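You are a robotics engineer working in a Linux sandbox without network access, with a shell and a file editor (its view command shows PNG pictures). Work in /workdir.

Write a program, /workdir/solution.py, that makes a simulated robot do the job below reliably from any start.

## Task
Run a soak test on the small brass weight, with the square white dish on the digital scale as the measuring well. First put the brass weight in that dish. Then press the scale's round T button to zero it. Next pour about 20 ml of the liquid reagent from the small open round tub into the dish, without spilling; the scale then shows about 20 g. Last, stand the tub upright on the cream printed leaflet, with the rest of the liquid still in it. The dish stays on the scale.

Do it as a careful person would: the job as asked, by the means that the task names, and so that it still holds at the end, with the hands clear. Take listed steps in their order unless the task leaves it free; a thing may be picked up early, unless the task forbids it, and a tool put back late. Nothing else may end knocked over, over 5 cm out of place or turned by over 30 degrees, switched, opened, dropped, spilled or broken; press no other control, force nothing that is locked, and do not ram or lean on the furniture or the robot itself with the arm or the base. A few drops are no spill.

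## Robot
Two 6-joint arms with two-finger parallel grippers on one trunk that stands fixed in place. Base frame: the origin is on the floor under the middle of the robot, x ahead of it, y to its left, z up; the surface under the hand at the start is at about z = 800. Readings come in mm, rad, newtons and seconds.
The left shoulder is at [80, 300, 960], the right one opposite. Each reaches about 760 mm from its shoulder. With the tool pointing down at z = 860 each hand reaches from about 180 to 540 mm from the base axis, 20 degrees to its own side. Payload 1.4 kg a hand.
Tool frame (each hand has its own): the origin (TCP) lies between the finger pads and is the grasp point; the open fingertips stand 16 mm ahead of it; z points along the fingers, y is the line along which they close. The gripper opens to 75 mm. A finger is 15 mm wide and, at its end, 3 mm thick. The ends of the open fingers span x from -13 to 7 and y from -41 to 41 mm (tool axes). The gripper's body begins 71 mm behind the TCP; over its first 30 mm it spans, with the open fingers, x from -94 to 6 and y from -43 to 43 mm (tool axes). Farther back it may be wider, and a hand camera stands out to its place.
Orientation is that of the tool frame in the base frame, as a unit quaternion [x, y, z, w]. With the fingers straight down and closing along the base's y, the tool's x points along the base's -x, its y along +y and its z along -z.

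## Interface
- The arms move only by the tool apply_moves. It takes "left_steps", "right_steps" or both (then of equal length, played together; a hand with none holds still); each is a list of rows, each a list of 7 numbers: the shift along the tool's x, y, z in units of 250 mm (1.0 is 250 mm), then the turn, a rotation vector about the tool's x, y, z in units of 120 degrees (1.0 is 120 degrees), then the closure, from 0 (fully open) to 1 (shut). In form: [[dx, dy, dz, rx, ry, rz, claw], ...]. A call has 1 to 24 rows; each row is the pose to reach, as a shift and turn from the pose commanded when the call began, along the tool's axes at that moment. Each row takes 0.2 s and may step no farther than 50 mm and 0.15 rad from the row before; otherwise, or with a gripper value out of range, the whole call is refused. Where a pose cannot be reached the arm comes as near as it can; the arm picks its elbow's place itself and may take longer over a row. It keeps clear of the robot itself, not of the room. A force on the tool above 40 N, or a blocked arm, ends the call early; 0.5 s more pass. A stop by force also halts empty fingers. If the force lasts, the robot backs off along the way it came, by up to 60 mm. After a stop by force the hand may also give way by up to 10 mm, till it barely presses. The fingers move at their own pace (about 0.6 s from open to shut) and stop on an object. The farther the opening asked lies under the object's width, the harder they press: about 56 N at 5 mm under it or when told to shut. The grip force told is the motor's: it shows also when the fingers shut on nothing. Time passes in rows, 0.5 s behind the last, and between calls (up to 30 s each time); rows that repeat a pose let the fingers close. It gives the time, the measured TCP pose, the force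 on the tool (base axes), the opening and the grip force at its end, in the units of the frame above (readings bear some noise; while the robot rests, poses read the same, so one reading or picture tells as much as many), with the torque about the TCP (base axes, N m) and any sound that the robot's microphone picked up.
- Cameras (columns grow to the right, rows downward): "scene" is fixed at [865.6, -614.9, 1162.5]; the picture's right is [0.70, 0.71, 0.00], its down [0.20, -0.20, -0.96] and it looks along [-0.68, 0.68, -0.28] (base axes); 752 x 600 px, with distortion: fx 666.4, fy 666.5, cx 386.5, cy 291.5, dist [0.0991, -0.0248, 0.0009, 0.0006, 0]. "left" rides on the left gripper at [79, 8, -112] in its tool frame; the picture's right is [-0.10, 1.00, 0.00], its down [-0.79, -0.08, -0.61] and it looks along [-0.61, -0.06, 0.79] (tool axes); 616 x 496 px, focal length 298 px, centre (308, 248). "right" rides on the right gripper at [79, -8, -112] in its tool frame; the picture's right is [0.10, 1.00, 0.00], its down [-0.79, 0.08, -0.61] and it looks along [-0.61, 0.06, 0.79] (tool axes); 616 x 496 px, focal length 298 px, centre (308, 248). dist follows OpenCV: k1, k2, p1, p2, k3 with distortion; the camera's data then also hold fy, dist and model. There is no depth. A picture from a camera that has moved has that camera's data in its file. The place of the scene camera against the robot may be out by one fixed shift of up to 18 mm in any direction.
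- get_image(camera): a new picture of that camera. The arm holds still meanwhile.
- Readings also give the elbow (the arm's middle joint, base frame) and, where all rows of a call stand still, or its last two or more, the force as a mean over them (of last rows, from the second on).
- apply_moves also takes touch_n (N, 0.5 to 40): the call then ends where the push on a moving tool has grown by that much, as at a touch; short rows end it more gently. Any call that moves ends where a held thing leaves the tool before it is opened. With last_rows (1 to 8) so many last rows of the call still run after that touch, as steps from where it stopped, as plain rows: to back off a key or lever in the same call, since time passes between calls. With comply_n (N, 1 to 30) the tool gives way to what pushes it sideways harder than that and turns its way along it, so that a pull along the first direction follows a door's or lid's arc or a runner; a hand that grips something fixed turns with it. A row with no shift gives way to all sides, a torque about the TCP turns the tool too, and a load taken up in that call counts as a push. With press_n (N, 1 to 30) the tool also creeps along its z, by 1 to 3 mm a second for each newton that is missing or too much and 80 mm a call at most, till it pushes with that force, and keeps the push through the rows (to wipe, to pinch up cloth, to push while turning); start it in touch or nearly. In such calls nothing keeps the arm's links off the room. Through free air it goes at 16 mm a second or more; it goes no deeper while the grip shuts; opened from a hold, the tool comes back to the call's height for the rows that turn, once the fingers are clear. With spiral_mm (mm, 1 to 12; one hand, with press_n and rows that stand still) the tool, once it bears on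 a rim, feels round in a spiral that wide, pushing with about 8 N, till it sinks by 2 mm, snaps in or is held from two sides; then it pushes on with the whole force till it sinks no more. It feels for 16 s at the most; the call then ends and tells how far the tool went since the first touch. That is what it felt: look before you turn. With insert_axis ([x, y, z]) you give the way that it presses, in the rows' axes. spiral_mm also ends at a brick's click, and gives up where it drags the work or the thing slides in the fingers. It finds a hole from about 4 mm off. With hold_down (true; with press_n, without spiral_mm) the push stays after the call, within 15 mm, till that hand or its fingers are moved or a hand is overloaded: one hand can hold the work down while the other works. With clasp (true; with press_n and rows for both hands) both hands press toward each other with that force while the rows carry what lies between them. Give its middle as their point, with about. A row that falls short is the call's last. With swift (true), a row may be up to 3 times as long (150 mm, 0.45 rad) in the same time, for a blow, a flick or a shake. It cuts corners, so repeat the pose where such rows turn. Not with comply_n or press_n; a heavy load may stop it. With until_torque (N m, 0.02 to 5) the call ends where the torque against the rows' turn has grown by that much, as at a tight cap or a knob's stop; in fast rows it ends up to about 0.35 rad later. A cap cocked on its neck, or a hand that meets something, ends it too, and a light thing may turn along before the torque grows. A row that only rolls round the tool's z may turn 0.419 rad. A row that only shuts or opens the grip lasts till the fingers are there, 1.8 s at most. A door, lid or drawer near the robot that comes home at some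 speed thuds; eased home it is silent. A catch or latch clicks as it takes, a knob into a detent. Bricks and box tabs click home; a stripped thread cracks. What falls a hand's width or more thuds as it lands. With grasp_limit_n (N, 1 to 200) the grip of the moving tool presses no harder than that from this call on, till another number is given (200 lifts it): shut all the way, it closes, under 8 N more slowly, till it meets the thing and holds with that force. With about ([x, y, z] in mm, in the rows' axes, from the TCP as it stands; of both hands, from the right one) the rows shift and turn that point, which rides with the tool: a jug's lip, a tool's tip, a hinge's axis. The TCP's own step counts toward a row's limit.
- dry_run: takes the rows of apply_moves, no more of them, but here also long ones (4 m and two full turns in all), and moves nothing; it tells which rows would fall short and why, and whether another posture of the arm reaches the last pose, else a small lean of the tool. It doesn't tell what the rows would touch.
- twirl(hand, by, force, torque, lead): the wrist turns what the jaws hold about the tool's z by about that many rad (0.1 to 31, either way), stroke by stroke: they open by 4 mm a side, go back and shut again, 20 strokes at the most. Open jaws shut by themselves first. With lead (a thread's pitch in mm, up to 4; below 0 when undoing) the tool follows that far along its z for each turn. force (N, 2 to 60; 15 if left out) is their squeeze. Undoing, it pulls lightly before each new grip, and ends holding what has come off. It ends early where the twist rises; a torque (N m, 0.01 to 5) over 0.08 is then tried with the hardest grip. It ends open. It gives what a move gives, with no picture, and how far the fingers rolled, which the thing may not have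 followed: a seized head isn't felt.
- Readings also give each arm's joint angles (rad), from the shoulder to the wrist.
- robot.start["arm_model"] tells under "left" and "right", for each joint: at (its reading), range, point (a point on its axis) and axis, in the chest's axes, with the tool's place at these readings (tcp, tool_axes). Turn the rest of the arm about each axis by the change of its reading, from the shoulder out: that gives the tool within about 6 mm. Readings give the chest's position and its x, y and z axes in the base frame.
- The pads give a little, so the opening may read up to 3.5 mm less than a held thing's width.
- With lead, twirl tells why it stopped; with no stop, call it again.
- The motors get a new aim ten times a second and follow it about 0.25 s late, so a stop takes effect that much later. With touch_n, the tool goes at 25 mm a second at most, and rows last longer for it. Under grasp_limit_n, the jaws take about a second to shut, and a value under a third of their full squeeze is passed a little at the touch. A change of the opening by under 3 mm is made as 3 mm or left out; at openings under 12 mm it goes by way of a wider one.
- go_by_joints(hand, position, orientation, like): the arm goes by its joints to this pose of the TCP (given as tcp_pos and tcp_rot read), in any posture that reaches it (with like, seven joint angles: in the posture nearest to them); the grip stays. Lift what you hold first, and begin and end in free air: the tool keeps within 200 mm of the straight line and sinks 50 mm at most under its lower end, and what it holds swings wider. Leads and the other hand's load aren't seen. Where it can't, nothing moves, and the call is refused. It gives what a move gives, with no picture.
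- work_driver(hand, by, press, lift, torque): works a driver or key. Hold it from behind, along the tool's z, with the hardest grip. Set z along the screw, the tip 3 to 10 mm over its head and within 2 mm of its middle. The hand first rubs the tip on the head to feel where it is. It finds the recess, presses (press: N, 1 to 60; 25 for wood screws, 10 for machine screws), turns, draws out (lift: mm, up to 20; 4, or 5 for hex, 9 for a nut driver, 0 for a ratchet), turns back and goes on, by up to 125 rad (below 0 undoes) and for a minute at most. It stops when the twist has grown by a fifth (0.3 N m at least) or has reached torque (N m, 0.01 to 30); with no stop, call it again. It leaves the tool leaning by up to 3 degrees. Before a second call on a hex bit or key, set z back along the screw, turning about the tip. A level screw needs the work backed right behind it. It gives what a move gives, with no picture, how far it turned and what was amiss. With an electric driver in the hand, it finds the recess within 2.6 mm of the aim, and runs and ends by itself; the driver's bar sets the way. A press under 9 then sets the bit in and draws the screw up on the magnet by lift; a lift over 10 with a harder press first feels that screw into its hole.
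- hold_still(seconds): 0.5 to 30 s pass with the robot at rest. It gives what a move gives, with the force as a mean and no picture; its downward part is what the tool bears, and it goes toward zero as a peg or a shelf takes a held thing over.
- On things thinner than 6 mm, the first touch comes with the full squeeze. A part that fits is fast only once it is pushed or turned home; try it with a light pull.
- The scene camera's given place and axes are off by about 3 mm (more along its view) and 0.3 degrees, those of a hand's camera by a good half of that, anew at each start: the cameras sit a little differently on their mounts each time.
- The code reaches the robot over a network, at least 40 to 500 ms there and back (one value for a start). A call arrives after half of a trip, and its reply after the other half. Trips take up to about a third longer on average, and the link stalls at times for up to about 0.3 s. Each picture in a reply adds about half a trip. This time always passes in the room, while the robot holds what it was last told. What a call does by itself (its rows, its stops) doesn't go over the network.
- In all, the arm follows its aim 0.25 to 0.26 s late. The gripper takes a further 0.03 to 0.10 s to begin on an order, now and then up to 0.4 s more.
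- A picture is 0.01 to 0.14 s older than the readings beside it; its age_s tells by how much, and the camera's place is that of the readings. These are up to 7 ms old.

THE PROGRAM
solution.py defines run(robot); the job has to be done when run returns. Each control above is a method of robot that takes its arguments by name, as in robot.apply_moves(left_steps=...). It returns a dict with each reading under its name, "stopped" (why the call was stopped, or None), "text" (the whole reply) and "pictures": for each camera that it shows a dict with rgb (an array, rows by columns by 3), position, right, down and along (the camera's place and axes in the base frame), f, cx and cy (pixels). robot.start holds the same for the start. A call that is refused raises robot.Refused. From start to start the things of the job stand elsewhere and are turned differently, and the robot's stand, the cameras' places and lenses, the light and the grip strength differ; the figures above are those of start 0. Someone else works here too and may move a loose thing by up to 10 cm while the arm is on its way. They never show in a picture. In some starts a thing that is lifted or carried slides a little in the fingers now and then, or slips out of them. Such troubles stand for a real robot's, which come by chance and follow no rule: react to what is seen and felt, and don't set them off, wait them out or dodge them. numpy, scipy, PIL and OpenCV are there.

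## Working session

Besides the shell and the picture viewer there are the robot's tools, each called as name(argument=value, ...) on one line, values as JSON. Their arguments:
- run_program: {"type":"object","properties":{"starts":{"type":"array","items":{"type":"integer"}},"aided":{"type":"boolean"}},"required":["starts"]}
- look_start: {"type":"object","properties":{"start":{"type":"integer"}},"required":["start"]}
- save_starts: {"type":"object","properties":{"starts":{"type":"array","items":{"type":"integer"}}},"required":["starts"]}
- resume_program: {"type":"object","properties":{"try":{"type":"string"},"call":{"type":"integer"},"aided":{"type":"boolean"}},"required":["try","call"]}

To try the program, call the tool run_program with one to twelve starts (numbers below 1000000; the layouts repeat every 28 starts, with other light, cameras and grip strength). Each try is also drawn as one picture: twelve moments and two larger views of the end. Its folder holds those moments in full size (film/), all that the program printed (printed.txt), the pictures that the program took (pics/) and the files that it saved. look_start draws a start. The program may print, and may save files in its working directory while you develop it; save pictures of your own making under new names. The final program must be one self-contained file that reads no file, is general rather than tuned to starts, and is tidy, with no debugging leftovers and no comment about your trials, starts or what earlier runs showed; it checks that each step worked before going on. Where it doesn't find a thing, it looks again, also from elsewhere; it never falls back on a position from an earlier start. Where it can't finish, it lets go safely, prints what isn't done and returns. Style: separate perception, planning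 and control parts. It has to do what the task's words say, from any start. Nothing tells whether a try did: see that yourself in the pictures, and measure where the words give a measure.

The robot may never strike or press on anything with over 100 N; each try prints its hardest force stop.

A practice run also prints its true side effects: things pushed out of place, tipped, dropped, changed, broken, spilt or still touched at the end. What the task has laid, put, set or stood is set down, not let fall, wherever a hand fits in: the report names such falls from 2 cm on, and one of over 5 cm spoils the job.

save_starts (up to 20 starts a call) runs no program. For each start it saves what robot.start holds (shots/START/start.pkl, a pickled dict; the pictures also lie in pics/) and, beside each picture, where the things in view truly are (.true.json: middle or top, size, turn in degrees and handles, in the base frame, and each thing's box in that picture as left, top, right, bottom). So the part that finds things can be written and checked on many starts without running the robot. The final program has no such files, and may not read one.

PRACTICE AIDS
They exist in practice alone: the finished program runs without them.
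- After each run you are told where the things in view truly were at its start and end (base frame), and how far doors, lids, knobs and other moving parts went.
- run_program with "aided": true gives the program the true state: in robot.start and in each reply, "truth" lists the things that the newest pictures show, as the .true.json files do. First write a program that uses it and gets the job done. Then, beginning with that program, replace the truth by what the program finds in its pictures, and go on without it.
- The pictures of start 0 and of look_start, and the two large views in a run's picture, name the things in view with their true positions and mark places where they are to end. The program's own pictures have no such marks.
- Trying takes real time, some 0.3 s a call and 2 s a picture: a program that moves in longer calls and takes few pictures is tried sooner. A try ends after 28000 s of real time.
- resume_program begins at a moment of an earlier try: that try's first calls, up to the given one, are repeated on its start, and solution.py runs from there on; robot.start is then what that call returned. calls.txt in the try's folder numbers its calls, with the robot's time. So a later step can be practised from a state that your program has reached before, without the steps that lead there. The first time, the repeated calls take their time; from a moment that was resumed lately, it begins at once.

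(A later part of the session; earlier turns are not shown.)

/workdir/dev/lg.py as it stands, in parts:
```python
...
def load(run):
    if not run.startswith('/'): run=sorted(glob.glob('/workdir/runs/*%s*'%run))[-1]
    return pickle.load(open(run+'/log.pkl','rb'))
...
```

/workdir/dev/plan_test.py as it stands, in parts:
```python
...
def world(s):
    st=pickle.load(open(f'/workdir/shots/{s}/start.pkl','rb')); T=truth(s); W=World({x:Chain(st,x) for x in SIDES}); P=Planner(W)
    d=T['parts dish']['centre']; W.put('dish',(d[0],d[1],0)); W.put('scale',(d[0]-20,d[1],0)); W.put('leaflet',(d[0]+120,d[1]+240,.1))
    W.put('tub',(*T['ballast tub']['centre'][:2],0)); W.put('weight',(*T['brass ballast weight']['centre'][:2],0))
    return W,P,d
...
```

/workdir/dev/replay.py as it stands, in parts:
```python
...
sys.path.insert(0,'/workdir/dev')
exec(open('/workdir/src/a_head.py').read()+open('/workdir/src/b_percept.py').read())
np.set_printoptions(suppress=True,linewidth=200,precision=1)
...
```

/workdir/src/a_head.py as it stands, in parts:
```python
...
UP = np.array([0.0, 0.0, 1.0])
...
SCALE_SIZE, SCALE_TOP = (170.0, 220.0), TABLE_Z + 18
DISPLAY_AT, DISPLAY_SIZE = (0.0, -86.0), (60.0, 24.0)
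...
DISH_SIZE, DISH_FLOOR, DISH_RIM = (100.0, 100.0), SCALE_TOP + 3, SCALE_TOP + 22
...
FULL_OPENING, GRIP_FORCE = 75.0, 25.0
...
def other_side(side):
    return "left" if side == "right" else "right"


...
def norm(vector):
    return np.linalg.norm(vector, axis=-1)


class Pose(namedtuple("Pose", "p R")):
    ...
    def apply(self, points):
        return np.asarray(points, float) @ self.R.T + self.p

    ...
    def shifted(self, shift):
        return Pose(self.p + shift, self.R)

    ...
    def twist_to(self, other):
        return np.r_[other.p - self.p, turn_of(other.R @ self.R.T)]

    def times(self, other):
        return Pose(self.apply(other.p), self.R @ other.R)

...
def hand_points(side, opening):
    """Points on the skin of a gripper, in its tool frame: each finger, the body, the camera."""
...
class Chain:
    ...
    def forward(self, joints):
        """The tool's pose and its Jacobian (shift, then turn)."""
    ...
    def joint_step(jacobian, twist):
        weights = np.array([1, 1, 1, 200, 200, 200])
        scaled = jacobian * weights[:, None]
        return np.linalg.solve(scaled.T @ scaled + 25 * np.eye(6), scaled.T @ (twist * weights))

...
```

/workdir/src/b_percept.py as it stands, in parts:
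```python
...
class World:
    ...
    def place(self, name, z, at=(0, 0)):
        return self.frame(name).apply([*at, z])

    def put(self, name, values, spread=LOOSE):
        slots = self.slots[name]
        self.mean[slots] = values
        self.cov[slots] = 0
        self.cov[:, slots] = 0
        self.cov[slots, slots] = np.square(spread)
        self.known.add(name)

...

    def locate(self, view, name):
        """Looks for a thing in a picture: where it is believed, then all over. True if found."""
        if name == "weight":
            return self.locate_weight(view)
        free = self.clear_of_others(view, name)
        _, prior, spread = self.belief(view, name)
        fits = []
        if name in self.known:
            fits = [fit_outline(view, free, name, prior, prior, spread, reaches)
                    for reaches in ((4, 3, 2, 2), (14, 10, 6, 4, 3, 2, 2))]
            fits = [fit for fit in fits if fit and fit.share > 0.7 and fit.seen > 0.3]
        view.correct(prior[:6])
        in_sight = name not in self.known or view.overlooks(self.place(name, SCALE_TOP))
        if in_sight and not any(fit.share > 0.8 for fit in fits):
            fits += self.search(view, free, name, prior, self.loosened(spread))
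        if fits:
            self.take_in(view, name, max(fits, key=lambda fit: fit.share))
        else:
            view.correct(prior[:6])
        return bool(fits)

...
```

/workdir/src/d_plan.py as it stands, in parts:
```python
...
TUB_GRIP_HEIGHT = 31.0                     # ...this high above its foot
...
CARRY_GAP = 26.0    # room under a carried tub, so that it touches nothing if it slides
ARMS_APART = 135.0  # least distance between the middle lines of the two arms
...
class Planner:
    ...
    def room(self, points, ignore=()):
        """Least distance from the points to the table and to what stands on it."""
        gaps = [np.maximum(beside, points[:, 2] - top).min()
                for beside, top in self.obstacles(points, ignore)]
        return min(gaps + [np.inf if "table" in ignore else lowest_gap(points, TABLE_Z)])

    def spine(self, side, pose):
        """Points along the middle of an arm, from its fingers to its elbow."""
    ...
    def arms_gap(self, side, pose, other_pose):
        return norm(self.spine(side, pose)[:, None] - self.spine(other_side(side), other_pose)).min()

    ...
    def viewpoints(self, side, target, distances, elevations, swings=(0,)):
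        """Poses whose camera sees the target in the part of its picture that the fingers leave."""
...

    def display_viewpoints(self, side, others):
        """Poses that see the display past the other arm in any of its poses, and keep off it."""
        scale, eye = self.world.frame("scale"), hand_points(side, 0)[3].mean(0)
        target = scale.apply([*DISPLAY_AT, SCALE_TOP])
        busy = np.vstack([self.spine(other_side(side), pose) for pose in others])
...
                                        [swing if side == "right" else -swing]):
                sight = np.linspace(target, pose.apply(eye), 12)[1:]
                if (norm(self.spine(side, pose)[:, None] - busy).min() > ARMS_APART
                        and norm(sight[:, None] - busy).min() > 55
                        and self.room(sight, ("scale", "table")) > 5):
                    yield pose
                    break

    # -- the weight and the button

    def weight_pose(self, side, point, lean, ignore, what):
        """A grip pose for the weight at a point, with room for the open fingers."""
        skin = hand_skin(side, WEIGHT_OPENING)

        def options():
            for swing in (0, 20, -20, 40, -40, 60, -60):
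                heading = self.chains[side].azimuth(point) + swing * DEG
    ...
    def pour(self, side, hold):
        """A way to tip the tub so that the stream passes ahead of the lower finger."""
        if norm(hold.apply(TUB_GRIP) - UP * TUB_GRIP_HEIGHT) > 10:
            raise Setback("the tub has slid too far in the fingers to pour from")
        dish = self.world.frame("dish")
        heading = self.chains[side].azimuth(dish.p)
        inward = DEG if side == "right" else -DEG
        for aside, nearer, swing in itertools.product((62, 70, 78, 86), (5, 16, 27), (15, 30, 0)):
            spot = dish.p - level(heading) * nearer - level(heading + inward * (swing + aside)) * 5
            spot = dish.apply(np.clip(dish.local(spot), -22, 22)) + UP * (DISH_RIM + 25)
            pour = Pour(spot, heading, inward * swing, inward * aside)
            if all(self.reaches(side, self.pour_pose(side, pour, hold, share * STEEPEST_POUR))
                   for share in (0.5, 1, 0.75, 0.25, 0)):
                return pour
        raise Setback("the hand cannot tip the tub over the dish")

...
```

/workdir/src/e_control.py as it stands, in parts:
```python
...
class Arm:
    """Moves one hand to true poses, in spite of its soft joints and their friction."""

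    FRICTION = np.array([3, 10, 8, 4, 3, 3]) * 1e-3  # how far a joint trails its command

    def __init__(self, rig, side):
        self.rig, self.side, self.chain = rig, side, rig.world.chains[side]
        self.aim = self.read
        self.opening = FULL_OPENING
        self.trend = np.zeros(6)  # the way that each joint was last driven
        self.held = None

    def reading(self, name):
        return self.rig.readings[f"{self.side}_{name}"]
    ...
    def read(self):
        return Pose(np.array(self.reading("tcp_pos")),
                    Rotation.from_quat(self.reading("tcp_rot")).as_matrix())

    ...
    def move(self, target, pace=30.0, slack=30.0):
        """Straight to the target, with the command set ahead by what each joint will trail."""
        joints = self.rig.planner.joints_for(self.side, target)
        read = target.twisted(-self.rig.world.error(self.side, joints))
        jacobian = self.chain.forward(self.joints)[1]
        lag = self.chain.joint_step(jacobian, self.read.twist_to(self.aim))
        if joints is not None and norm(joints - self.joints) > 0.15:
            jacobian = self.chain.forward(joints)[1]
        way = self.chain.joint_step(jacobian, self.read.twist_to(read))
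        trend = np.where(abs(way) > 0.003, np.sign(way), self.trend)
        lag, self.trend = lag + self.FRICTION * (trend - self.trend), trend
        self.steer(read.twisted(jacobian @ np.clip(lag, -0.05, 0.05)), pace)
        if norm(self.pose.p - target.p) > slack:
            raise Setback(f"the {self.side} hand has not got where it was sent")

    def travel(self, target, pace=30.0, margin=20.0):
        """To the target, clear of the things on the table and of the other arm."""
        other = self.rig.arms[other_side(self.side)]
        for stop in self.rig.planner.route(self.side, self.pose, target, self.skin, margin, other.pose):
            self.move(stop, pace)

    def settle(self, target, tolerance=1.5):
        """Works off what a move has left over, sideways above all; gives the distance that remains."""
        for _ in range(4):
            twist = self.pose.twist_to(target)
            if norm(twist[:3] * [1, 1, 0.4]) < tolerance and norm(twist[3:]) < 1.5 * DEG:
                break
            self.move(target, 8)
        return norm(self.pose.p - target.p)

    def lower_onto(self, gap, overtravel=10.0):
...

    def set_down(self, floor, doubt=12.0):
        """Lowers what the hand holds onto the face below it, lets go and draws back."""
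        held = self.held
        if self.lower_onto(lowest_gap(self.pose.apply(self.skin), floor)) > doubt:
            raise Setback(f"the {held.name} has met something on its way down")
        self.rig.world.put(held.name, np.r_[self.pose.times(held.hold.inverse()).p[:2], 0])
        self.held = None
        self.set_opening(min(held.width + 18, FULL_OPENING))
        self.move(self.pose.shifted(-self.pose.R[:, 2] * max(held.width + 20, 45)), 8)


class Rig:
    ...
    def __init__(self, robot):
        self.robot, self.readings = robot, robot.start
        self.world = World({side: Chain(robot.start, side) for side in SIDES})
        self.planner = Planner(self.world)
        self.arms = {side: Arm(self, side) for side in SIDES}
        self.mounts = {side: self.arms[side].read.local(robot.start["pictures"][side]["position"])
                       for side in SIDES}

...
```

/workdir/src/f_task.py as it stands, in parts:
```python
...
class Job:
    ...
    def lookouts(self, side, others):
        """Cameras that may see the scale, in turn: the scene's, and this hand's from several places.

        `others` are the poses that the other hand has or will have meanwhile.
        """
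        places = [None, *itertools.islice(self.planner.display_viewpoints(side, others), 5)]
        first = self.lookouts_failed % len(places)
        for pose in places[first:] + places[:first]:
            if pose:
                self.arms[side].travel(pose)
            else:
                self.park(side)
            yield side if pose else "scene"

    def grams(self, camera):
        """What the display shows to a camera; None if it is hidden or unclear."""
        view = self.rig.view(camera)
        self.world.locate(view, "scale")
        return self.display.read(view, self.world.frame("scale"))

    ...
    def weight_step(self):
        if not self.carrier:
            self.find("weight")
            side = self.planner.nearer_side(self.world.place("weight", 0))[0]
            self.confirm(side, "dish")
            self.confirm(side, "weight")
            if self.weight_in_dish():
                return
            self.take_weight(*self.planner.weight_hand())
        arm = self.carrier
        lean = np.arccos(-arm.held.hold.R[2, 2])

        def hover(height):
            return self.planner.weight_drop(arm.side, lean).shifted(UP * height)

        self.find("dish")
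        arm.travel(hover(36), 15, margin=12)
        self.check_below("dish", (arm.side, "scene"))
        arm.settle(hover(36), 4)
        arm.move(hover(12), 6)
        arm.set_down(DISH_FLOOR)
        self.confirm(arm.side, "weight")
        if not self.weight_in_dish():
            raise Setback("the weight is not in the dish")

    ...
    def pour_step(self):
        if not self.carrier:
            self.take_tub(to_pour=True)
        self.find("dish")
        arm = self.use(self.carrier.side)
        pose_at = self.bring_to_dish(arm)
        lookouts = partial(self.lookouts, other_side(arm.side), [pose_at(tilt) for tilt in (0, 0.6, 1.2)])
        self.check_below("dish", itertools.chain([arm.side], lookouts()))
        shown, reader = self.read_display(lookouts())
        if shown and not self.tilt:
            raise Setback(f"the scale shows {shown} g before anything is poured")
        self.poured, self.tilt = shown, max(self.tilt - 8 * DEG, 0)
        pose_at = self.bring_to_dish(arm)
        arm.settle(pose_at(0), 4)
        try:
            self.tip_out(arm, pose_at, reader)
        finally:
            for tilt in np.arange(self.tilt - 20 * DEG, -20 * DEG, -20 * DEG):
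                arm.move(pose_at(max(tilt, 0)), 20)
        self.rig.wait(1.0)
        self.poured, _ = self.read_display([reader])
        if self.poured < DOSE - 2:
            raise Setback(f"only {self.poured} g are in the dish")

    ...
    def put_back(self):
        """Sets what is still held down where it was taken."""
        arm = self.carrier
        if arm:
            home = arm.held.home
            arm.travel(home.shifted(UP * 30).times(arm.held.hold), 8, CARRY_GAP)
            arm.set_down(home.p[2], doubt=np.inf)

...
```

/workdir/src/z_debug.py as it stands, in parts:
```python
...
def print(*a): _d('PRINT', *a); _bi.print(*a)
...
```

```bash
cd /workdir && python3 - <<'E'
def sub(path, old, new, count=1):
    s=open(path).read(); assert old in s, (path, old); open(path,'w').write(s.replace(old,new,count))
def between(path, a, b, new):
    s=open(path).read(); i=s.index(a); j=s.index(b,i) if b else len(s); open(path,'w').write(s[:i]+new+s[j:])
A='src/a_head.py'; B='src/b_percept.py'; D='src/d_plan.py'; E='src/e_control.py'; F='src/f_task.py'
sub(B,'def locate(self, view, name):','def locate(self, view, name, all_over=True):')
sub(B,'if in_sight and not any(','if all_over and in_sight and not any(')
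sub(F,'self.world.locate(view, "scale")','self.world.locate(view, "scale", all_over=False)')
sub(D,'UP * TUB_GRIP_HEIGHT) > 10:','UP * TUB_GRIP_HEIGHT) > 13:')
between(D,'    def display_viewpoints(','    # -- the weight and the button','''    def display_in_sight(self, eye, side, poses):
        """Whether an eye sees the display past the dish, and past an arm in any of these poses."""
        sight = np.linspace(self.world.place("scale", SCALE_TOP, DISPLAY_AT), eye, 25)[1:]
        busy = np.vstack([self.spine(side, pose) for pose in poses])
        return norm(sight[:, None] - busy).min() > 75 and self.room(sight, ("scale", "table")) > 3

    def display_viewpoints(self, side, others):
        """Poses that see the display, and keep off the other arm in any of its poses."""
        target = self.world.place("scale", SCALE_TOP, DISPLAY_AT)
        eye = hand_points(side, 0)[3].mean(0)
        for elevation, swing in itertools.product((38, 30, 48), (50, 30, 65, 10)):
            for pose in self.viewpoints(side, target, (260, 310, 370), [elevation],
                                        [swing if side == "right" else -swing]):
                if (all(self.arms_gap(side, pose, other) > ARMS_APART for other in others)
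                        and self.display_in_sight(pose.apply(eye), other_side(side), others)):
                    yield pose
                    break

''')
sub(F,'''        places = [None, *itertools.islice(self.planner.display_viewpoints(side, others), 5)]
''','''        places = list(itertools.islice(self.planner.display_viewpoints(side, others), 5))
        clear = self.planner.display_in_sight(self.rig.scene_eye, other_side(side), others)
        places.insert(0 if clear else 2, None)
''')
sub(E,'''        self.mounts = {''','''        self.scene_eye = np.array(robot.start["pictures"]["scene"]["position"])
        self.mounts = {''')
sub(F,'''            home = arm.held.home
            arm.travel(home.shifted(UP * 30).times(arm.held.hold), 8, CARRY_GAP)
            arm.set_down(home.p[2], doubt=np.inf)''','''            floor = arm.held.home.p[2]
            above = arm.held.home.shifted(UP * 30).times(arm.held.hold)
            if norm((above.p - arm.pose.p)[:2]) > 15:
                arm.travel(above, 8, CARRY_GAP)
            arm.set_down(floor, doubt=np.inf)''')
sub(E,'''    FRICTION = np.array([3, 10, 8, 4, 3, 3]) * 1e-3  # how far a joint trails its command
''','''    FRICTION = np.array([3, 9, 7, 4, 3, 3]) * 1e-3  # about how far a joint trails its command
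''')
sub(E,'''        self.held = None

    def reading''','''        self.friction = self.FRICTION
        self.held = None

    def reading''')
sub(E,'lag + self.FRICTION * (trend','lag + self.friction * (trend')
sub(E,'''                break
            self.move(target, 8)
''','''                break
            trend = self.trend
            self.move(target, 8)
            short = self.chain.joint_step(self.chain.forward(self.joints)[1], self.pose.twist_to(target))
            self.friction = np.clip(self.friction + 0.2 * short * (self.trend - trend),
                                    0.3 * self.FRICTION, 1.6 * self.FRICTION)
''')
sub(E,'def set_down(self, floor, doubt=12.0):','def set_down(self, floor, doubt=12.0, lift_tips=False):')
sub(E,'''        self.rig.world.put(held.name''','''        if lift_tips:  # so that they drag nothing along as they open
            self.move(self.pose.shifted(UP * 1.5), 3)
        self.rig.world.put(held.name''')
sub(E,'min(held.width + 18, FULL_OPENING)','min(held.width + 14, FULL_OPENING)')
sub(F,'arm.set_down(DISH_FLOOR)','arm.set_down(DISH_FLOOR, lift_tips=True)')
sub(F,'[pose_at(tilt) for tilt in (0, 0.6, 1.2)]','[pose_at(tilt) for tilt in (0, 0.7, 1.1)]')
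sub('dev/plan_test.py',"len(V),","len(V),P.display_in_sight(np.array(pickle.load(open(f'/workdir/shots/{s}/start.pkl','rb'))['pictures']['scene']['position']),ts,others),")
E
./build.sh; python3 dev/plan_test.py | awk '{print $1,$(NF-4),$(NF-3)}' | tr '\n' ';'; python3 - <<'E'
import pickle,numpy as np
print([np.round(pickle.load(open(f'/workdir/shots/{s}/start.pkl','rb'))['pictures']['scene']['position']).astype(int).tolist() for s in range(40)])
E
```

```text
0 10 True;1 11 True;2 10 False;3 10 True;4 8 True;5 10 True;6 11 True;7 10 True;8 10 False;9 10 True;10 9 True;11 10 True;12 11 True;13 9 True;14 10 True;15 11 True;16 10 True;17 12 True;18 10 False;19 10 True;20 9 True;21 10 True;22 11 True;23 10 True;24 10 True;25 10 True;26 10 True;27 10 False;[True, True, True,;[[866, -615, 1162], [677, -48, 1882], [91, 171, 1720], [316, -401, 1847], [934, -530, 1395], [706, -760, 1107], [294, -117, 1892], [815, -719, 1152], [121, -155, 1765], [770, -699, 1121], [857, -586, 1290], [395, -798, 1194], [866, -568, 1273], [846, -512, 1385], [876, -663, 1218], [739, -836, 1235], [631, -758, 1296], [736, -808, 1123], [138, 48, 1793], [523, -785, 1100], [691, -850, 1433], [670, -786, 1162], [428, -798, 1104], [865, -704, 1213], [784, -629, 1196], [914, -567, 1280], [733, -840, 1468], [333, 297, 1758], [740, -720, 1141], [203, 41, 1846], [788, -615, 1135], [750, -911, 1276], [900, -678, 1106], [859, -655, 1132], [850, -808, 1503], [822, -667, 1287], [555, 217, 1757], [828, -647, 1170], [790, -706, 1111], [896, -602, 1208]]
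```

```bash
cd /workdir; ls; wc -l src/*; cat build.sh
```

```text
__pycache__
build.sh
clean.py
dev
pics
runs
shots
solution.py
src
start0
tab.py
  186 src/a_head.py
  474 src/b_percept.py
   82 src/c_display.py
  286 src/d_plan.py
  207 src/e_control.py
  378 src/f_task.py
   43 src/z_debug.py
 1656 total
#!/bin/sh
cd /workdir/src
cat a_head.py b_percept.py c_display.py d_plan.py e_control.py f_task.py > ../clean.py
if [ "$1" = clean ]; then cp ../clean.py ../solution.py; else cat ../clean.py z_debug.py > ../solution.py; fi
python3 -m py_compile ../solution.py
```

```bash
cd /workdir; cat src/a_head.py src/b_percept.py
```

```text
"""Soak test: weight into the dish, zero the scale, pour 20 g, stand the tub on the leaflet.

Parts, from top to bottom: geometry, perception, planning, control and the task itself.
Lengths are in mm and angles in rad, in the base frame unless said otherwise.
"""
import itertools
from collections import namedtuple
from contextlib import suppress
from functools import partial

import cv2
import numpy as np
from scipy.spatial.transform import Rotation

DEG = np.pi / 180
UP = np.array([0.0, 0.0, 1.0])
SIDES = ("right", "left")

# Sizes of the things, and heights of their faces where they stand.
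TABLE_Z = 800.0
SCALE_SIZE, SCALE_TOP = (170.0, 220.0), TABLE_Z + 18
DISPLAY_AT, DISPLAY_SIZE = (0.0, -86.0), (60.0, 24.0)
BUTTON_AT, BUTTON_RADIUS, BUTTON_TOP = (55.0, -86.0), 9.0, SCALE_TOP + 3
DISH_SIZE, DISH_FLOOR, DISH_RIM = (100.0, 100.0), SCALE_TOP + 3, SCALE_TOP + 22
LEAFLET_SIZE = (210.0, 150.0)
TUB_RADIUS, TUB_FOOT_RADIUS, TUB_TAPER, TUB_HEIGHT = 33.5, 27.5, 0.107, 57.0
WEIGHT_RADIUS, WEIGHT_HEIGHT = 5.5, 14.0
FULL_OPENING, GRIP_FORCE = 75.0, 25.0
DOSE = 20  # grams to pour


class Setback(Exception):
    """A step did not work out; the message says what was seen."""


# ----------------------------------------------------------------------------- geometry

def other_side(side):
    return "left" if side == "right" else "right"


def turn(vector):
    """Rotation matrix of a rotation vector."""
    return cv2.Rodrigues(np.asarray(vector, float))[0]


def turn_of(matrix):
    """Rotation vector of a rotation matrix."""
    return Rotation.from_matrix(matrix).as_rotvec()


def level(angle):
    """Horizontal unit vector of a heading."""
    return np.array([np.cos(angle), np.sin(angle), 0.0])


def heading_of(vector):
    return np.arctan2(vector[1], vector[0])


def norm(vector):
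    return np.linalg.norm(vector, axis=-1)


class Pose(namedtuple("Pose", "p R")):
    """A frame: its origin and its axes (as columns)."""

    def apply(self, points):
        return np.asarray(points, float) @ self.R.T + self.p

    def local(self, points):
        return (np.asarray(points, float) - self.p) @ self.R

    def shifted(self, shift):
        return Pose(self.p + shift, self.R)

    def twisted(self, twist):
        """Shifted by twist[:3] and turned about its origin by twist[3:]."""
        return Pose(self.p + twist[:3], turn(twist[3:]) @ self.R)

    def twist_to(self, other):
        return np.r_[other.p - self.p, turn_of(other.R @ self.R.T)]

    def times(self, other):
        return Pose(self.apply(other.p), self.R @ other.R)

    def inverse(self):
        return Pose(-self.p @ self.R, self.R.T)


def upright(x, y, yaw=0.0):
    """Frame of a thing that stands level; heights in it are heights above the floor."""
    return Pose(np.array([x, y, 0.0]), turn(UP * yaw))


def tool_pose(point, heading, lean, at=(0, 0, 0)):
    """Fingers down, leaning toward a heading, with the tool's point `at` on `point`."""
    axes = turn(UP * heading) @ turn([0, -lean, 0]) @ np.diag([-1.0, 1.0, -1.0])
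    return Pose(point - axes @ at, axes)


def hand_points(side, opening):
    """Points on the skin of a gripper, in its tool frame: each finger, the body, the camera."""
    finger = np.array([[4, 0, 16], [-6, 0, 16], [4, 3, 16], [-6, 3, 16], [6, 0, 0], [-18, 0, 0],
                       [5, 9, 0], [-15, 7, 0], [7, 0, -30], [-38, 0, -30], [5, 19, -30],
                       [-30, 17, -30], [7, 0, -68], [-66, 0, -68], [5, 36, -64], [-60, 36, -64]])
    finger = finger + [0, opening / 2, 0]
    body = list(itertools.product((7, -44, -94), (-44, 0, 44), (-70, -105)))
    wrist = list(itertools.product((-10, -80), (-35, 35), (-150, -200)))
    camera = list(itertools.product((66, 92), (-14, 14), (-102, -128)))
    return [finger, finger * [1, -1, 1], np.array(body + wrist, float),
            np.array(camera, float) + [0, 8 if side == "left" else -8, 0]]


def tub_radius(height):
    """Radius of the tub's tapered wall below its collar."""
    return TUB_FOOT_RADIUS + TUB_TAPER * height


def tub_points():
    """Points on the tub's wall, from the middle of its foot."""
    ring = np.array([level(a) for a in np.arange(16) * np.pi / 8])
    return np.vstack([ring * TUB_FOOT_RADIUS, ring * TUB_RADIUS + UP * TUB_HEIGHT])


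def weight_points():
    """Corners of a box round the weight, from the middle of its foot."""
    sides = (-WEIGHT_RADIUS, WEIGHT_RADIUS)
    return np.array(list(itertools.product(sides, sides, (0, WEIGHT_HEIGHT))))


class Chain:
    """Kinematics of one arm, from the model that the robot gives of itself."""

    JOINTS = [0, 1, 3, 4, 5, 6]
    ELBOW_BEND = 0.62  # least reading of the elbow that leaves it clearly bent

    def __init__(self, start, side):
        model = start["arm_model"][side]
        chest = Pose(np.array(start["chest position"]), np.array(start["chest axes"]).T)
        self.at = np.array(model["at"])[self.JOINTS]
        self.low, self.high = np.array(model["range"])[self.JOINTS].T + [[0.06], [-0.06]]
        self.low[2] = self.ELBOW_BEND
        self.points = chest.apply(model["point"])[self.JOINTS]
        axes = np.array(model["axis"])[self.JOINTS] @ chest.R.T
        self.axes = axes / norm(axes)[:, None]
        self.tool = chest.times(Pose(np.array(model["tcp"]),
                                     turn(turn_of(np.array(model["tool_axes"]).T))))

    def forward(self, joints):
        """The tool's pose and its Jacobian (shift, then turn)."""
        link, points, axes = Pose(np.zeros(3), np.eye(3)), [], []
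        for point, axis, angle in zip(self.points, self.axes, joints - self.at):
            points.append(link.apply(point))
            axes.append(link.R @ axis)
            spin = turn(axis * angle)
            link = link.times(Pose(point - spin @ point, spin))
        tool, axes = link.times(self.tool), np.array(axes)
        return tool, np.vstack([np.cross(axes, tool.p - points).T, axes.T])

    @staticmethod
    def joint_step(jacobian, twist):
        weights = np.array([1, 1, 1, 200, 200, 200])
        scaled = jacobian * weights[:, None]
        return np.linalg.solve(scaled.T @ scaled + 25 * np.eye(6), scaled.T @ (twist * weights))

    def inverse(self, pose):
        """Joint angles that reach the pose with the elbow up, or None."""
        joints = self.at.copy()
        joints[0] = self.azimuth(pose.p)
        for _ in range(16):
            tool, jacobian = self.forward(joints)
            twist = tool.twist_to(pose)
            if norm(twist[:3]) < 0.5 and norm(twist[3:]) < 0.003:
                return joints
            step = self.joint_step(jacobian, twist)
            joints = np.clip(joints + step / max(1, abs(step).max() / 0.5), self.low, self.high)
        return None

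    def azimuth(self, point):
        return heading_of(point - self.points[0])

    def radius(self, point):
        return norm((point - self.points[0])[:2])


# ----------------------------------------------------------------------------- perception

class View:
    """One picture, with the camera's place as read and the frame that its error turns about."""

    def __init__(self, camera, picture, pivot=None):
        self.camera, self.rgb = camera, np.ascontiguousarray(picture["rgb"])
        axes = np.array([picture["right"], picture["down"], picture["along"]], float).T
        eye = Pose(np.array(picture["position"], float), turn(turn_of(axes)))
        self.pivot = pivot or eye
        self.mount = self.pivot.inverse().times(eye)
        self.focal = np.array([picture["f"], picture.get("fy", picture["f"])])
        self.centre = np.array([picture["cx"], picture["cy"]]) - 0.5
        self.lens = picture.get("dist", (0, 0, 0, 0, 0))
        self.soft = cv2.GaussianBlur(np.sqrt(self.rgb.astype(np.float32)), (0, 0), 0.8)
        self.free = np.ones(self.rgb.shape[:2], np.uint8)
        self.correct(np.zeros(6))

    def correct(self, twist):
        self.eye = self.pivot.twisted(twist).times(self.mount)

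    def project(self, points):
        """Pixels of points; those behind the camera land far outside the picture."""
        local = self.eye.local(points)
        depth = np.maximum(local[..., 2], 0.2 * norm(local[..., :2]) + 1e-6)
        x, y = local[..., 0] / depth, local[..., 1] / depth
        k1, k2, p1, p2, k3 = self.lens
        r2 = np.minimum(x * x + y * y, 2.0)
        gain = 1 + r2 * (k1 + r2 * (k2 + r2 * k3))
        return np.stack([x * gain + 2 * p1 * x * y + p2 * (r2 + 2 * x * x),
                         y * gain + 2 * p2 * x * y + p1 * (r2 + 2 * y * y)],
                        -1) * self.focal + self.centre

    def overlooks(self, point):
        """Whether a point is in the picture or nearly so, and seen from well above."""
        ray = point - self.eye.p
        return (-ray[2] > 0.25 * norm(ray)
                and (abs(self.project(point) - self.centre) < self.centre + 60).all())

    def cover(self, mask, points, margin):
        """Blanks in the mask what the hull of the points hides."""
        if self.eye.local(points)[:, 2].max() > 0:
            hull = cv2.convexHull(np.round(self.project(points)).astype(np.int32))
            cv2.fillConvexPoly(mask, hull, 0)
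            cv2.polylines(mask, [hull], True, 0, margin)

    @staticmethod
    def sample(image, pixels):
        pixels = pixels.astype(np.float32)
        return cv2.remap(image, pixels[..., 0], pixels[..., 1], cv2.INTER_LINEAR)

    def plan_view(self, image, frame, half, z, step):
        """The image laid out on a level patch about a frame; rows run along the frame's y."""
        x, y = np.meshgrid(*(np.arange(-h, h + step / 2, step) for h in half))
        points = frame.apply(np.stack([x, y, np.full_like(x, z)], -1))
        return self.sample(image, self.project(points)), points


# An outline is rows of: point (3), way along it (3), way across it (3), and whether the
# picture is expected to darken in that last way (1).

def rounded_box(size, corner, z, darker_outside=True, at=(0, 0), spacing=5.0):
    """Outline of a level rectangle with round corners."""
    rows = []
    for quarter in range(4):
        out, along = level(quarter * np.pi / 2), level((quarter + 1) * np.pi / 2)
        reach, run = (np.roll(size, quarter) / 2) - corner
        count = int(2 * run / spacing)
        rows += [(out * (reach + corner) + along * run * ((2 * i + 1) / count - 1), out)
                 for i in range(count)]
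        count = int(corner * np.pi / 2 / spacing * 1.5)
        for i in range(count):
            ray = level((quarter + (i + 0.5) / count) * np.pi / 2)
            rows.append((out * reach + along * run + ray * corner, ray))
    return np.array([np.r_[point + [*at, z], np.cross(UP, out), out, darker_outside]
                     for point, out in rows])


def circle(radius, z, darker_outside=True, at=(0, 0), spacing=5.0):
    return rounded_box((2 * radius, 2 * radius), radius, z, darker_outside, at, spacing)


SCALE_EDGE = rounded_box(SCALE_SIZE, 22, SCALE_TOP - 0.5, spacing=7)
SCALE_MARKS = np.vstack([rounded_box(DISPLAY_SIZE, 0, SCALE_TOP + 0.3, False, DISPLAY_AT, 4),
                         circle(BUTTON_RADIUS, BUTTON_TOP - 1.2, False, BUTTON_AT, 4)])
DISH_EDGE = rounded_box(DISH_SIZE, 12, DISH_RIM)
LEAFLET_EDGE = rounded_box(LEAFLET_SIZE, 0, TABLE_Z, spacing=7)
TUB_RIM = circle(TUB_RADIUS, TABLE_Z + TUB_HEIGHT)
TUB_BANDS = [(circle(tub_radius(height), TABLE_Z + height), blue_side)
             for height, blue_side in ((5.8, 1), (44.4, 1), (46.3, -1))]


def tub_outline(eye):
    """The tub's rim, the near halves of its blue bands, and its flanks as seen from the eye."""
    facing = lambda ring: ((eye - ring[:, :3]) * ring[:, 6:9]).sum(1) / norm(eye - ring[:, :3])
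    parts = [TUB_RIM if eye[2] > TABLE_Z + TUB_HEIGHT + 25 else TUB_RIM[facing(TUB_RIM) > 0.1]]
    if len(parts[0]) < len(TUB_RIM):
        parts[0][:, 6:] = 0, 0, 1, 0
    for ring, blue_side in TUB_BANDS:
        near = ring[facing(ring) > 0.25]
        near[:, 6:9] = UP * blue_side
        parts.append(near)
    for height, hand in itertools.product(np.arange(10, 46, 3.5), (-1, 1)):
        radius = tub_radius(height)
        grazing = (radius + TUB_TAPER * (eye[2] - TABLE_Z - height)) / max(norm(eye[:2]), 1)
        if grazing < 0.8:
            out = level(heading_of(eye) + hand * np.arccos(grazing))
            parts.append([np.r_[out * radius + UP * (TABLE_Z + height), UP + TUB_TAPER * out, out, 0]])
    return np.vstack(parts)


def outline_of(name, eye):
    """The outline of a thing in its own frame, for an eye given in that frame."""
    if name == "tub":
        return tub_outline(eye)
    return {"scale": np.vstack([SCALE_EDGE, SCALE_MARKS]), "dish": DISH_EDGE,
            "leaflet": LEAFLET_EDGE}[name]


def match_edges(view, free, frame, outline, reach):
    """Seeks the picture's edge across each visible point of an outline, within `reach` pixels.

    Gives the rows seen, their normals in the picture, the edges' offsets and their strengths.
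    """
    points = frame.apply(outline[:, :3])
    pixels = view.project(points)
    along = view.project(points + 0.3 * outline[:, 3:6] @ frame.R.T) - pixels
    along /= norm(along)[:, None] + 1e-9
    normal = along[:, ::-1] * [1, -1]
    across = view.project(points + 0.3 * outline[:, 6:9] @ frame.R.T) - pixels
    normal *= np.where((normal * across).sum(1) < 0, -1, 1)[:, None]
    spacing = 0.5 if reach < 5 else 1.0
    steps = np.arange(-reach - spacing, reach + 1.5 * spacing, spacing)
    line = pixels[:, None] + normal[:, None] * steps[:, None]
    clear = view.sample(free, line) > 0
    seen = clear[:, abs(steps) <= 3].all(1)
    profile = sum(view.sample(view.soft, line + along[:, None] * s) for s in (-2, 0, 2)) / 3
    slope = (profile[:, 2:] - profile[:, :-2]) / (2 * spacing)
    strength = norm(slope) * (clear[:, 2:] & clear[:, :-2])
    strength *= np.where((slope[..., 0] > 0) & (outline[:, 9:] > 0), 0.25, 1)
    steps, rows = steps[1:-1], np.arange(len(points))
    peak = np.zeros_like(strength, bool)
    peak[:, 1:-1] = (strength[:, 1:-1] >= strength[:, :-2]) & (strength[:, 1:-1] > strength[:, 2:])
    best = (peak * np.sqrt(strength) * np.exp(-0.5 * (steps / reach) ** 2)).argmax(1)
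    best = np.clip(best, 1, len(steps) - 2)
    before, top, after = (strength[rows, best + k] for k in (-1, 0, 1))
    offset = steps[best] + spacing * np.clip(
        0.5 * (before - after) / np.minimum(before - 2 * top + after, -1e-6), -1, 1)
    return seen, normal[seen], offset[seen], (top * peak[rows, best])[seen]


def sensitivity(view, points, normals, pivot, middle):
    """How points shift along normals in the picture per camera twist and per x, y, yaw."""
    pixels = view.project(points)
    pull = np.stack([((view.project(points + 0.1 * axis) - pixels) * normals).sum(1) / 0.1
                     for axis in np.eye(3)], 1)
    return np.c_[-pull, -np.cross(points - pivot, pull), pull[:, :2],
                 np.cross(points - middle, pull)[:, 2]]


# A fit holds nine values (the camera's twist and the thing's x, y, yaw), what the picture
< truncated lines 348-362 >
... = frame.apply(outline[seen, :3])
        jacobian = sensitivity(view, points, normals, view.pivot.p + values[:3], frame.p)
        step = np.zeros(9)
        for _ in range(4):
            miss = offsets - jacobian @ step
            weights = (strength > 0.2) / (1 + (miss / (0.3 * reach)) ** 2) * 40 / len(points)
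            information = jacobian.T @ (jacobian * weights[:, None])
            evidence = jacobian.T @ (weights * offsets)
            step = np.linalg.solve(information + stiffness,
                                   evidence + stiffness @ (prior - values))
        evidence = evidence + information @ values
        values = values + step
    tolerance = np.maximum(1.0, 0.6 * view.focal[0] / norm(points - view.eye.p))
    good = (abs(offsets - jacobian @ step) < tolerance) & (strength > 0.3)
    return Fit(values, information, evidence, good.mean(), seen.mean())


def outline_guesses(view, free, name, middle, half, count):
    """Likely x, y, yaw of a thing within `half` of a middle, from the edges in plan view."""
    edge = {"scale": SCALE_EDGE, "dish": DISH_EDGE, "leaflet": LEAFLET_EDGE, "tub": TUB_RIM}[name]
    size = norm(edge[:, :2]).max()
    step = 4.0 if size > 100 else 2.0
    pad = int(size / step) + 2
    patch = [upright(*middle), (half + pad * step,) * 2, edge[0, 2], step]
    red, points = view.plan_view(cv2.GaussianBlur(view.soft[..., 0], (0, 0), 1.0), *patch)
    clear = cv2.erode(view.plan_view(free, *patch)[0], np.ones((3, 3), np.uint8))
    slope = np.stack([cv2.Sobel(red, cv2.CV_32F, *axis) for axis in ((1, 0), (0, 1))], -1) / 8
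    slope *= (clear / (norm(slope) + 0.3))[..., None]
    slope = cv2.GaussianBlur(slope, (0, 0), 1.3 if size > 100 else 0.7)
    span = len(red) - 2 * pad
    yaws = np.arange(0, {"tub": 1, "dish": 90}.get(name, 180), 5) * DEG
    scores = np.zeros((len(yaws), span, span), np.float32)
    for score, yaw in zip(scores, yaws):
        axes = turn(UP * yaw)[:2, :2]
        for row in edge[::2]:
            x, y = np.round(axes @ row[:2] / step).astype(int) + pad
            out = (axes @ row[6:8]).astype(np.float32)
            window = slope[y:y + span, x:x + span]
            score -= window[..., 0] * out[0] + window[..., 1] * out[1]
    best, guesses = scores.max(0), []
    for _ in range(count):
        y, x = np.unravel_index(best.argmax(), best.shape)
        yaw = yaws[scores[:, y, x].argmax()]
        guesses += [np.r_[points[y + pad, x + pad, :2], yaw + flip]
                    for flip in ((0, -np.pi) if name == "scale" else (0,))]
        cv2.circle(best, (int(x), int(y)), int(size / step / 3), -1e3, -1)
    return guesses


def lacks_button(view, scale):
    """Whether the picture shows the place of the scale's button, and no dark disc there."""
    rings = [view.project(scale.apply(circle(radius, z, at=BUTTON_AT, spacing=2)[None, :, :3]))
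             for radius, z in ((6, BUTTON_TOP), (15, SCALE_TOP))]
    inside, outside = (np.median(view.sample(view.soft, ring)) for ring in rings)
    return view.sample(view.free, rings[0]).all() and inside > 0.85 * outside


def brass_spots(view, middle, half, z):
    """Places at height z of brass-coloured spots of the weight's size, the likeliest first."""
    step = 0.5 if half < 80 else 1.0
    patch = [upright(*middle), (half, half), z, step]
    colour, points = view.plan_view(view.soft, *patch)
    clear = view.plan_view(view.free, *patch)[0]
    colour = colour ** 2 + 6
    warmth = np.log((colour[..., 0] + colour[..., 1]) / (2 * colour[..., 2]))
    warmth = cv2.GaussianBlur(warmth, (0, 0), 0.8 / step)
    window = np.ones((int(26 / step) | 1,) * 2, np.uint8)
    rise = cv2.morphologyEx(warmth, cv2.MORPH_TOPHAT, window) * clear
    spots = []
    for _ in range(25):
        y, x = np.unravel_index(rise.argmax(), rise.shape)
        height = rise[y, x]
        if height < 0.4:
            break
        labels = cv2.connectedComponents((warmth > warmth[y, x] - 0.55 * height).astype(np.uint8))[1]
        spot = labels == labels[y, x]
        rise[cv2.dilate(spot.astype(np.uint8), window[:5, :5]) > 0] = 0
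        ray = points[y, x] - view.eye.p
        length = 2 * WEIGHT_RADIUS + WEIGHT_HEIGHT * norm(ray[:2]) / abs(ray[2])
        area = spot.sum() * step ** 2 / (2 * WEIGHT_RADIUS * (length - 2.4))
        if not 0.4 < area < 1.9 or not clear[spot].all():
            continue
        place = points[spot].mean(0)
        red, green, _ = colour[spot].mean(0)
        if 0.6 < green / red < 1.05 and norm(points[spot] - place).max() < 0.7 * length + 3:
            spots.append((abs(np.log(area)) - height, place))
    return [place for _, place in sorted(spots, key=lambda spot: spot[0])]


class World:
    """Where the things stand and how far each camera is from where it is read.

    One Kalman filter holds both, so a thing of known shape seen from a hand corrects that
    hand's pose. An arm's error is made of fixed parts (a twist of its base, a twist of its
    tool, offsets of its joints), a twist that wanders with the posture, and the joints' play.
    """

    THINGS = ("scale", "dish", "leaflet", "tub", "weight")
    ARM_SPREAD = np.r_[[7.0] * 3, [0.5 * DEG] * 3, [1.8] * 3, [0.2 * DEG] * 3,
                       np.array([0.2, 0.8, 0.4, 3.0, 2.0, 3.0]) * DEG,
                       [1.2] * 3, [0.3 * DEG] * 3, np.array([3, 1, 1, 1, 1, 1]) * 0.05 * DEG]
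    SCENE_SPREAD = np.r_[[10.0] * 3, [0.3 * DEG] * 3]
    LOOSE = np.array([150.0, 150.0, 1.0])
    TABLE_MIDDLE, TABLE_HALF = (450.0, -100.0), 480.0

    def __init__(self, chains):
        self.chains, self.slots, spreads = chains, {}, []
        for name, spread in ([(side, self.ARM_SPREAD) for side in SIDES]
                             + [("scene", self.SCENE_SPREAD)]
                             + [(thing, self.LOOSE) for thing in self.THINGS]):
            self.slots[name] = np.arange(len(spread)) + len(spreads)
            spreads += list(spread)
        self.mean, self.cov = np.zeros(len(spreads)), np.diag(np.square(spreads))
        self.joints = {side: chains[side].at for side in SIDES}
        self.known = set()

    # -- the arms' errors

    def arm_moved(self, side, joints):
        change = joints - self.joints[side]
        self.joints[side] = joints
        keep = np.exp(-np.r_[np.zeros(18), [norm(change) / 4] * 6, abs(change) / 0.03])
        slots = self.slots[side]
        self.mean[slots] *= keep
        self.cov[slots] *= keep[:, None]
        self.cov[:, slots] *= keep
        self.cov[slots, slots] += (1 - keep ** 2) * self.ARM_SPREAD ** 2

    def error_map(self, camera, joints=None):
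        """Matrix that turns the state into the twist from a camera's read pose to its true one."""
        matrix = np.zeros((6, len(self.mean)))
        if camera == "scene":
            matrix[:, self.slots[camera]] = np.eye(6)
        else:
            chain, slots = self.chains[camera], self.slots[camera]
            joints = self.joints[camera] if joints is None else joints
            tool, jacobian = chain.forward(joints + self.mean[slots[12:18]] / 2)
            base = np.eye(6)
            base[:3, 3:] = np.cross(tool.p - chain.points[0], np.eye(3))
            matrix[:, slots] = np.hstack([base, np.kron(np.eye(2), tool.R), jacobian,
                                          np.eye(6), jacobian])
        return matrix

    def error(self, camera, joints=None):
        return self.error_map(camera, joints) @ self.mean

    def felt(self, side, arm, too_high):
        """Takes in a touch: the tool's point at `arm` from the TCP was believed this much too high."""
        row = np.r_[UP, np.cross(arm, UP)] @ self.error_map(side)
        self.absorb(row[None], np.array([[1.0]]), np.array([row @ self.mean - too_high]))

    def absorb(self, matrix, information, evidence):
        spread = matrix @ self.cov @ matrix.T
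        gain = self.cov @ matrix.T @ np.linalg.inv(np.eye(len(matrix)) + information @ spread)
        self.mean = self.mean + gain @ (evidence - information @ matrix @ self.mean)
        self.cov = self.cov - gain @ information @ matrix @ self.cov
        self.cov = (self.cov + self.cov.T) / 2

    # -- the things

    def frame(self, name):
        return upright(*self.mean[self.slots[name]])

    def place(self, name, z, at=(0, 0)):
        return self.frame(name).apply([*at, z])

    def put(self, name, values, spread=LOOSE):
        slots = self.slots[name]
        self.mean[slots] = values
        self.cov[slots] = 0
        self.cov[:, slots] = 0
        self.cov[slots, slots] = np.square(spread)
        self.known.add(name)

    def floor_at(self, point):
        """Height of the face that a small thing would stand on at this place."""
        for name, size, z in (("dish", DISH_SIZE, DISH_FLOOR), ("scale", SCALE_SIZE, SCALE_TOP)):
            if name in self.known and (2 * abs(self.frame(name).local(point)[:2]) < size).all():
                return z
        return TABLE_Z

    def belief(self, view, name):
        """Map from the state to a fit's nine values, with their mean and covariance."""
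        matrix = np.vstack([self.error_map(view.camera), np.eye(len(self.mean))[self.slots[name]]])
        return matrix, matrix @ self.mean, matrix @ self.cov @ matrix.T

    def loosened(self, spread):
        loose = np.diag(np.r_[np.zeros(6), self.LOOSE ** 2])
        loose[:6, :6] = spread[:6, :6]
        return loose

    def take_in(self, view, name, fit):
        """Adds a fit to the belief; a thing seen far from where it was believed has been moved."""
        matrix, prior, spread = self.belief(view, name)
        period = {"scale": 2 * np.pi, "dish": np.pi / 2, "leaflet": np.pi}.get(name, 1e-9)
        spin = np.eye(9)[8] * np.round((prior[8] - fit.values[8]) / period) * period
        values, evidence = fit.values + spin, fit.evidence + fit.information @ spin
        gap = values - prior
        surprise = gap @ fit.information @ np.linalg.solve(np.eye(9) + spread @ fit.information, gap)
        if name not in self.known or surprise > 30:
            self.put(name, values[6:])
        self.absorb(matrix, fit.information, evidence)
        view.correct(self.error(view.camera))

    def clear_of_others(self, view, name):
        """The view's free pixels, less those where a taller thing may hide this one."""
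        free = view.free.copy()
        view.correct(self.error(view.camera))
        if "dish" in self.known and name in ("scale", "leaflet"):
            rim = self.frame("dish").apply(DISH_EDGE[::3, :3])
            view.cover(free, np.vstack([rim, rim - UP * (DISH_RIM - SCALE_TOP)]), 1)
        if "tub" in self.known and name != "tub":
            view.cover(free, self.place("tub", TABLE_Z) + tub_points(), 1)
        return free

    def locate(self, view, name, all_over=True):
        """Looks for a thing in a picture: where it is believed, then all over. True if found."""
        if name == "weight":
            return self.locate_weight(view)
        free = self.clear_of_others(view, name)
        _, prior, spread = self.belief(view, name)
        fits = []
        if name in self.known:
            fits = [fit_outline(view, free, name, prior, prior, spread, reaches)
                    for reaches in ((4, 3, 2, 2), (14, 10, 6, 4, 3, 2, 2))]
            fits = [fit for fit in fits if fit and fit.share > 0.7 and fit.seen > 0.3]
        view.correct(prior[:6])
        in_sight = name not in self.known or view.overlooks(self.place(name, SCALE_TOP))
        if all_over and in_sight and not any(fit.share > 0.8 for fit in fits):
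            fits += self.search(view, free, name, prior, self.loosened(spread))
        if fits:
            self.take_in(view, name, max(fits, key=lambda fit: fit.share))
        else:
            view.correct(prior[:6])
        return bool(fits)

    def search(self, view, free, name, prior, spread):
        if name == "dish":
            if "scale" not in self.known:
                return []
            middle, half = self.frame("scale").p[:2], 70.0
        elif name in self.known:
            middle, half = prior[6:8], 160.0
        else:
            middle, half = self.TABLE_MIDDLE, self.TABLE_HALF
        tilts = [np.zeros(6)]
        doubt = np.sqrt(spread[3, 3] + spread[4, 4])
        if doubt > 2 * DEG:
            tilts += [np.r_[0, 0, 0, level(k * np.pi / 3) * doubt] for k in range(6)]
        fits = []
        for tilt in tilts:
            view.correct(prior[:6] + tilt)
            for guess in outline_guesses(view, free, name, middle, half, 3):
                fit = fit_outline(view, free, name, np.r_[prior[:6] + tilt, guess],
                                  np.r_[prior[:6], guess], spread, (12, 9, 6, 4, 3, 2, 2))
                if (fit and fit.share > 0.72 and fit.seen > 0.55
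                        and not (name == "scale" and lacks_button(view, upright(*fit.values[6:])))):
                    fits.append(fit)
            if any(fit.share > 0.85 for fit in fits):
                break
        return fits

    def locate_weight(self, view):
        _, prior, spread = self.belief(view, "weight")
        view.correct(prior[:6])
        areas = [(self.TABLE_MIDDLE, self.TABLE_HALF)]
        if "weight" in self.known:
            areas = [(prior[6:8], 50.0), (prior[6:8], 180.0)]
        for middle, half in areas:
            z = self.floor_at(np.r_[middle, 0]) + WEIGHT_HEIGHT / 2
            for spot in brass_spots(view, middle, half, z):
                ray = spot - view.eye.p
                spot = spot + ray * (self.floor_at(spot) + WEIGHT_HEIGHT / 2 - z) / ray[2]
                if min(chain.radius(spot) for chain in self.chains.values()) < 680:
                    values = np.r_[prior[:6], spot[:2], 0]
                    jacobian = sensitivity(view, np.array([spot, spot]), np.eye(2),
                                           view.pivot.p + prior[:3], spot)
                    blur = 0.7 + 0.7 * view.focal[0] / norm(ray)
                    information = jacobian.T @ jacobian / blur ** 2
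                    self.take_in(view, "weight", Fit(values, information, information @ values, 1, 1))
                    return True
        return False


def seen_hold(view, hold):
    """The tool's pose in the held tub's frame, from the hand's own picture; None if unclear."""
    view.pivot = Pose(UP * TABLE_Z, np.eye(3)).times(hold)
    spread = np.diag(np.r_[10, 2, 10, 3 * DEG, 12 * DEG, 0.1 * DEG, [1e-3] * 3] ** 2)
    best = None
    for pitch, ahead, rise in itertools.product((0, 12, -12), (0, -10, 10), (0, 8, 16, 24, -8)):
        start = np.r_[ahead, 0, rise, 0, pitch * DEG, np.zeros(4)]
        fit = fit_outline(view, view.free, "tub", start, np.zeros(9), spread, (12, 8, 5, 3, 2, 2))
        if fit and fit.seen > 0.4 and fit.share > (best.share if best else 0.6):
            best = fit
            if fit.share > 0.8:
                break
    return best and hold.twisted(best.values[:6])
```

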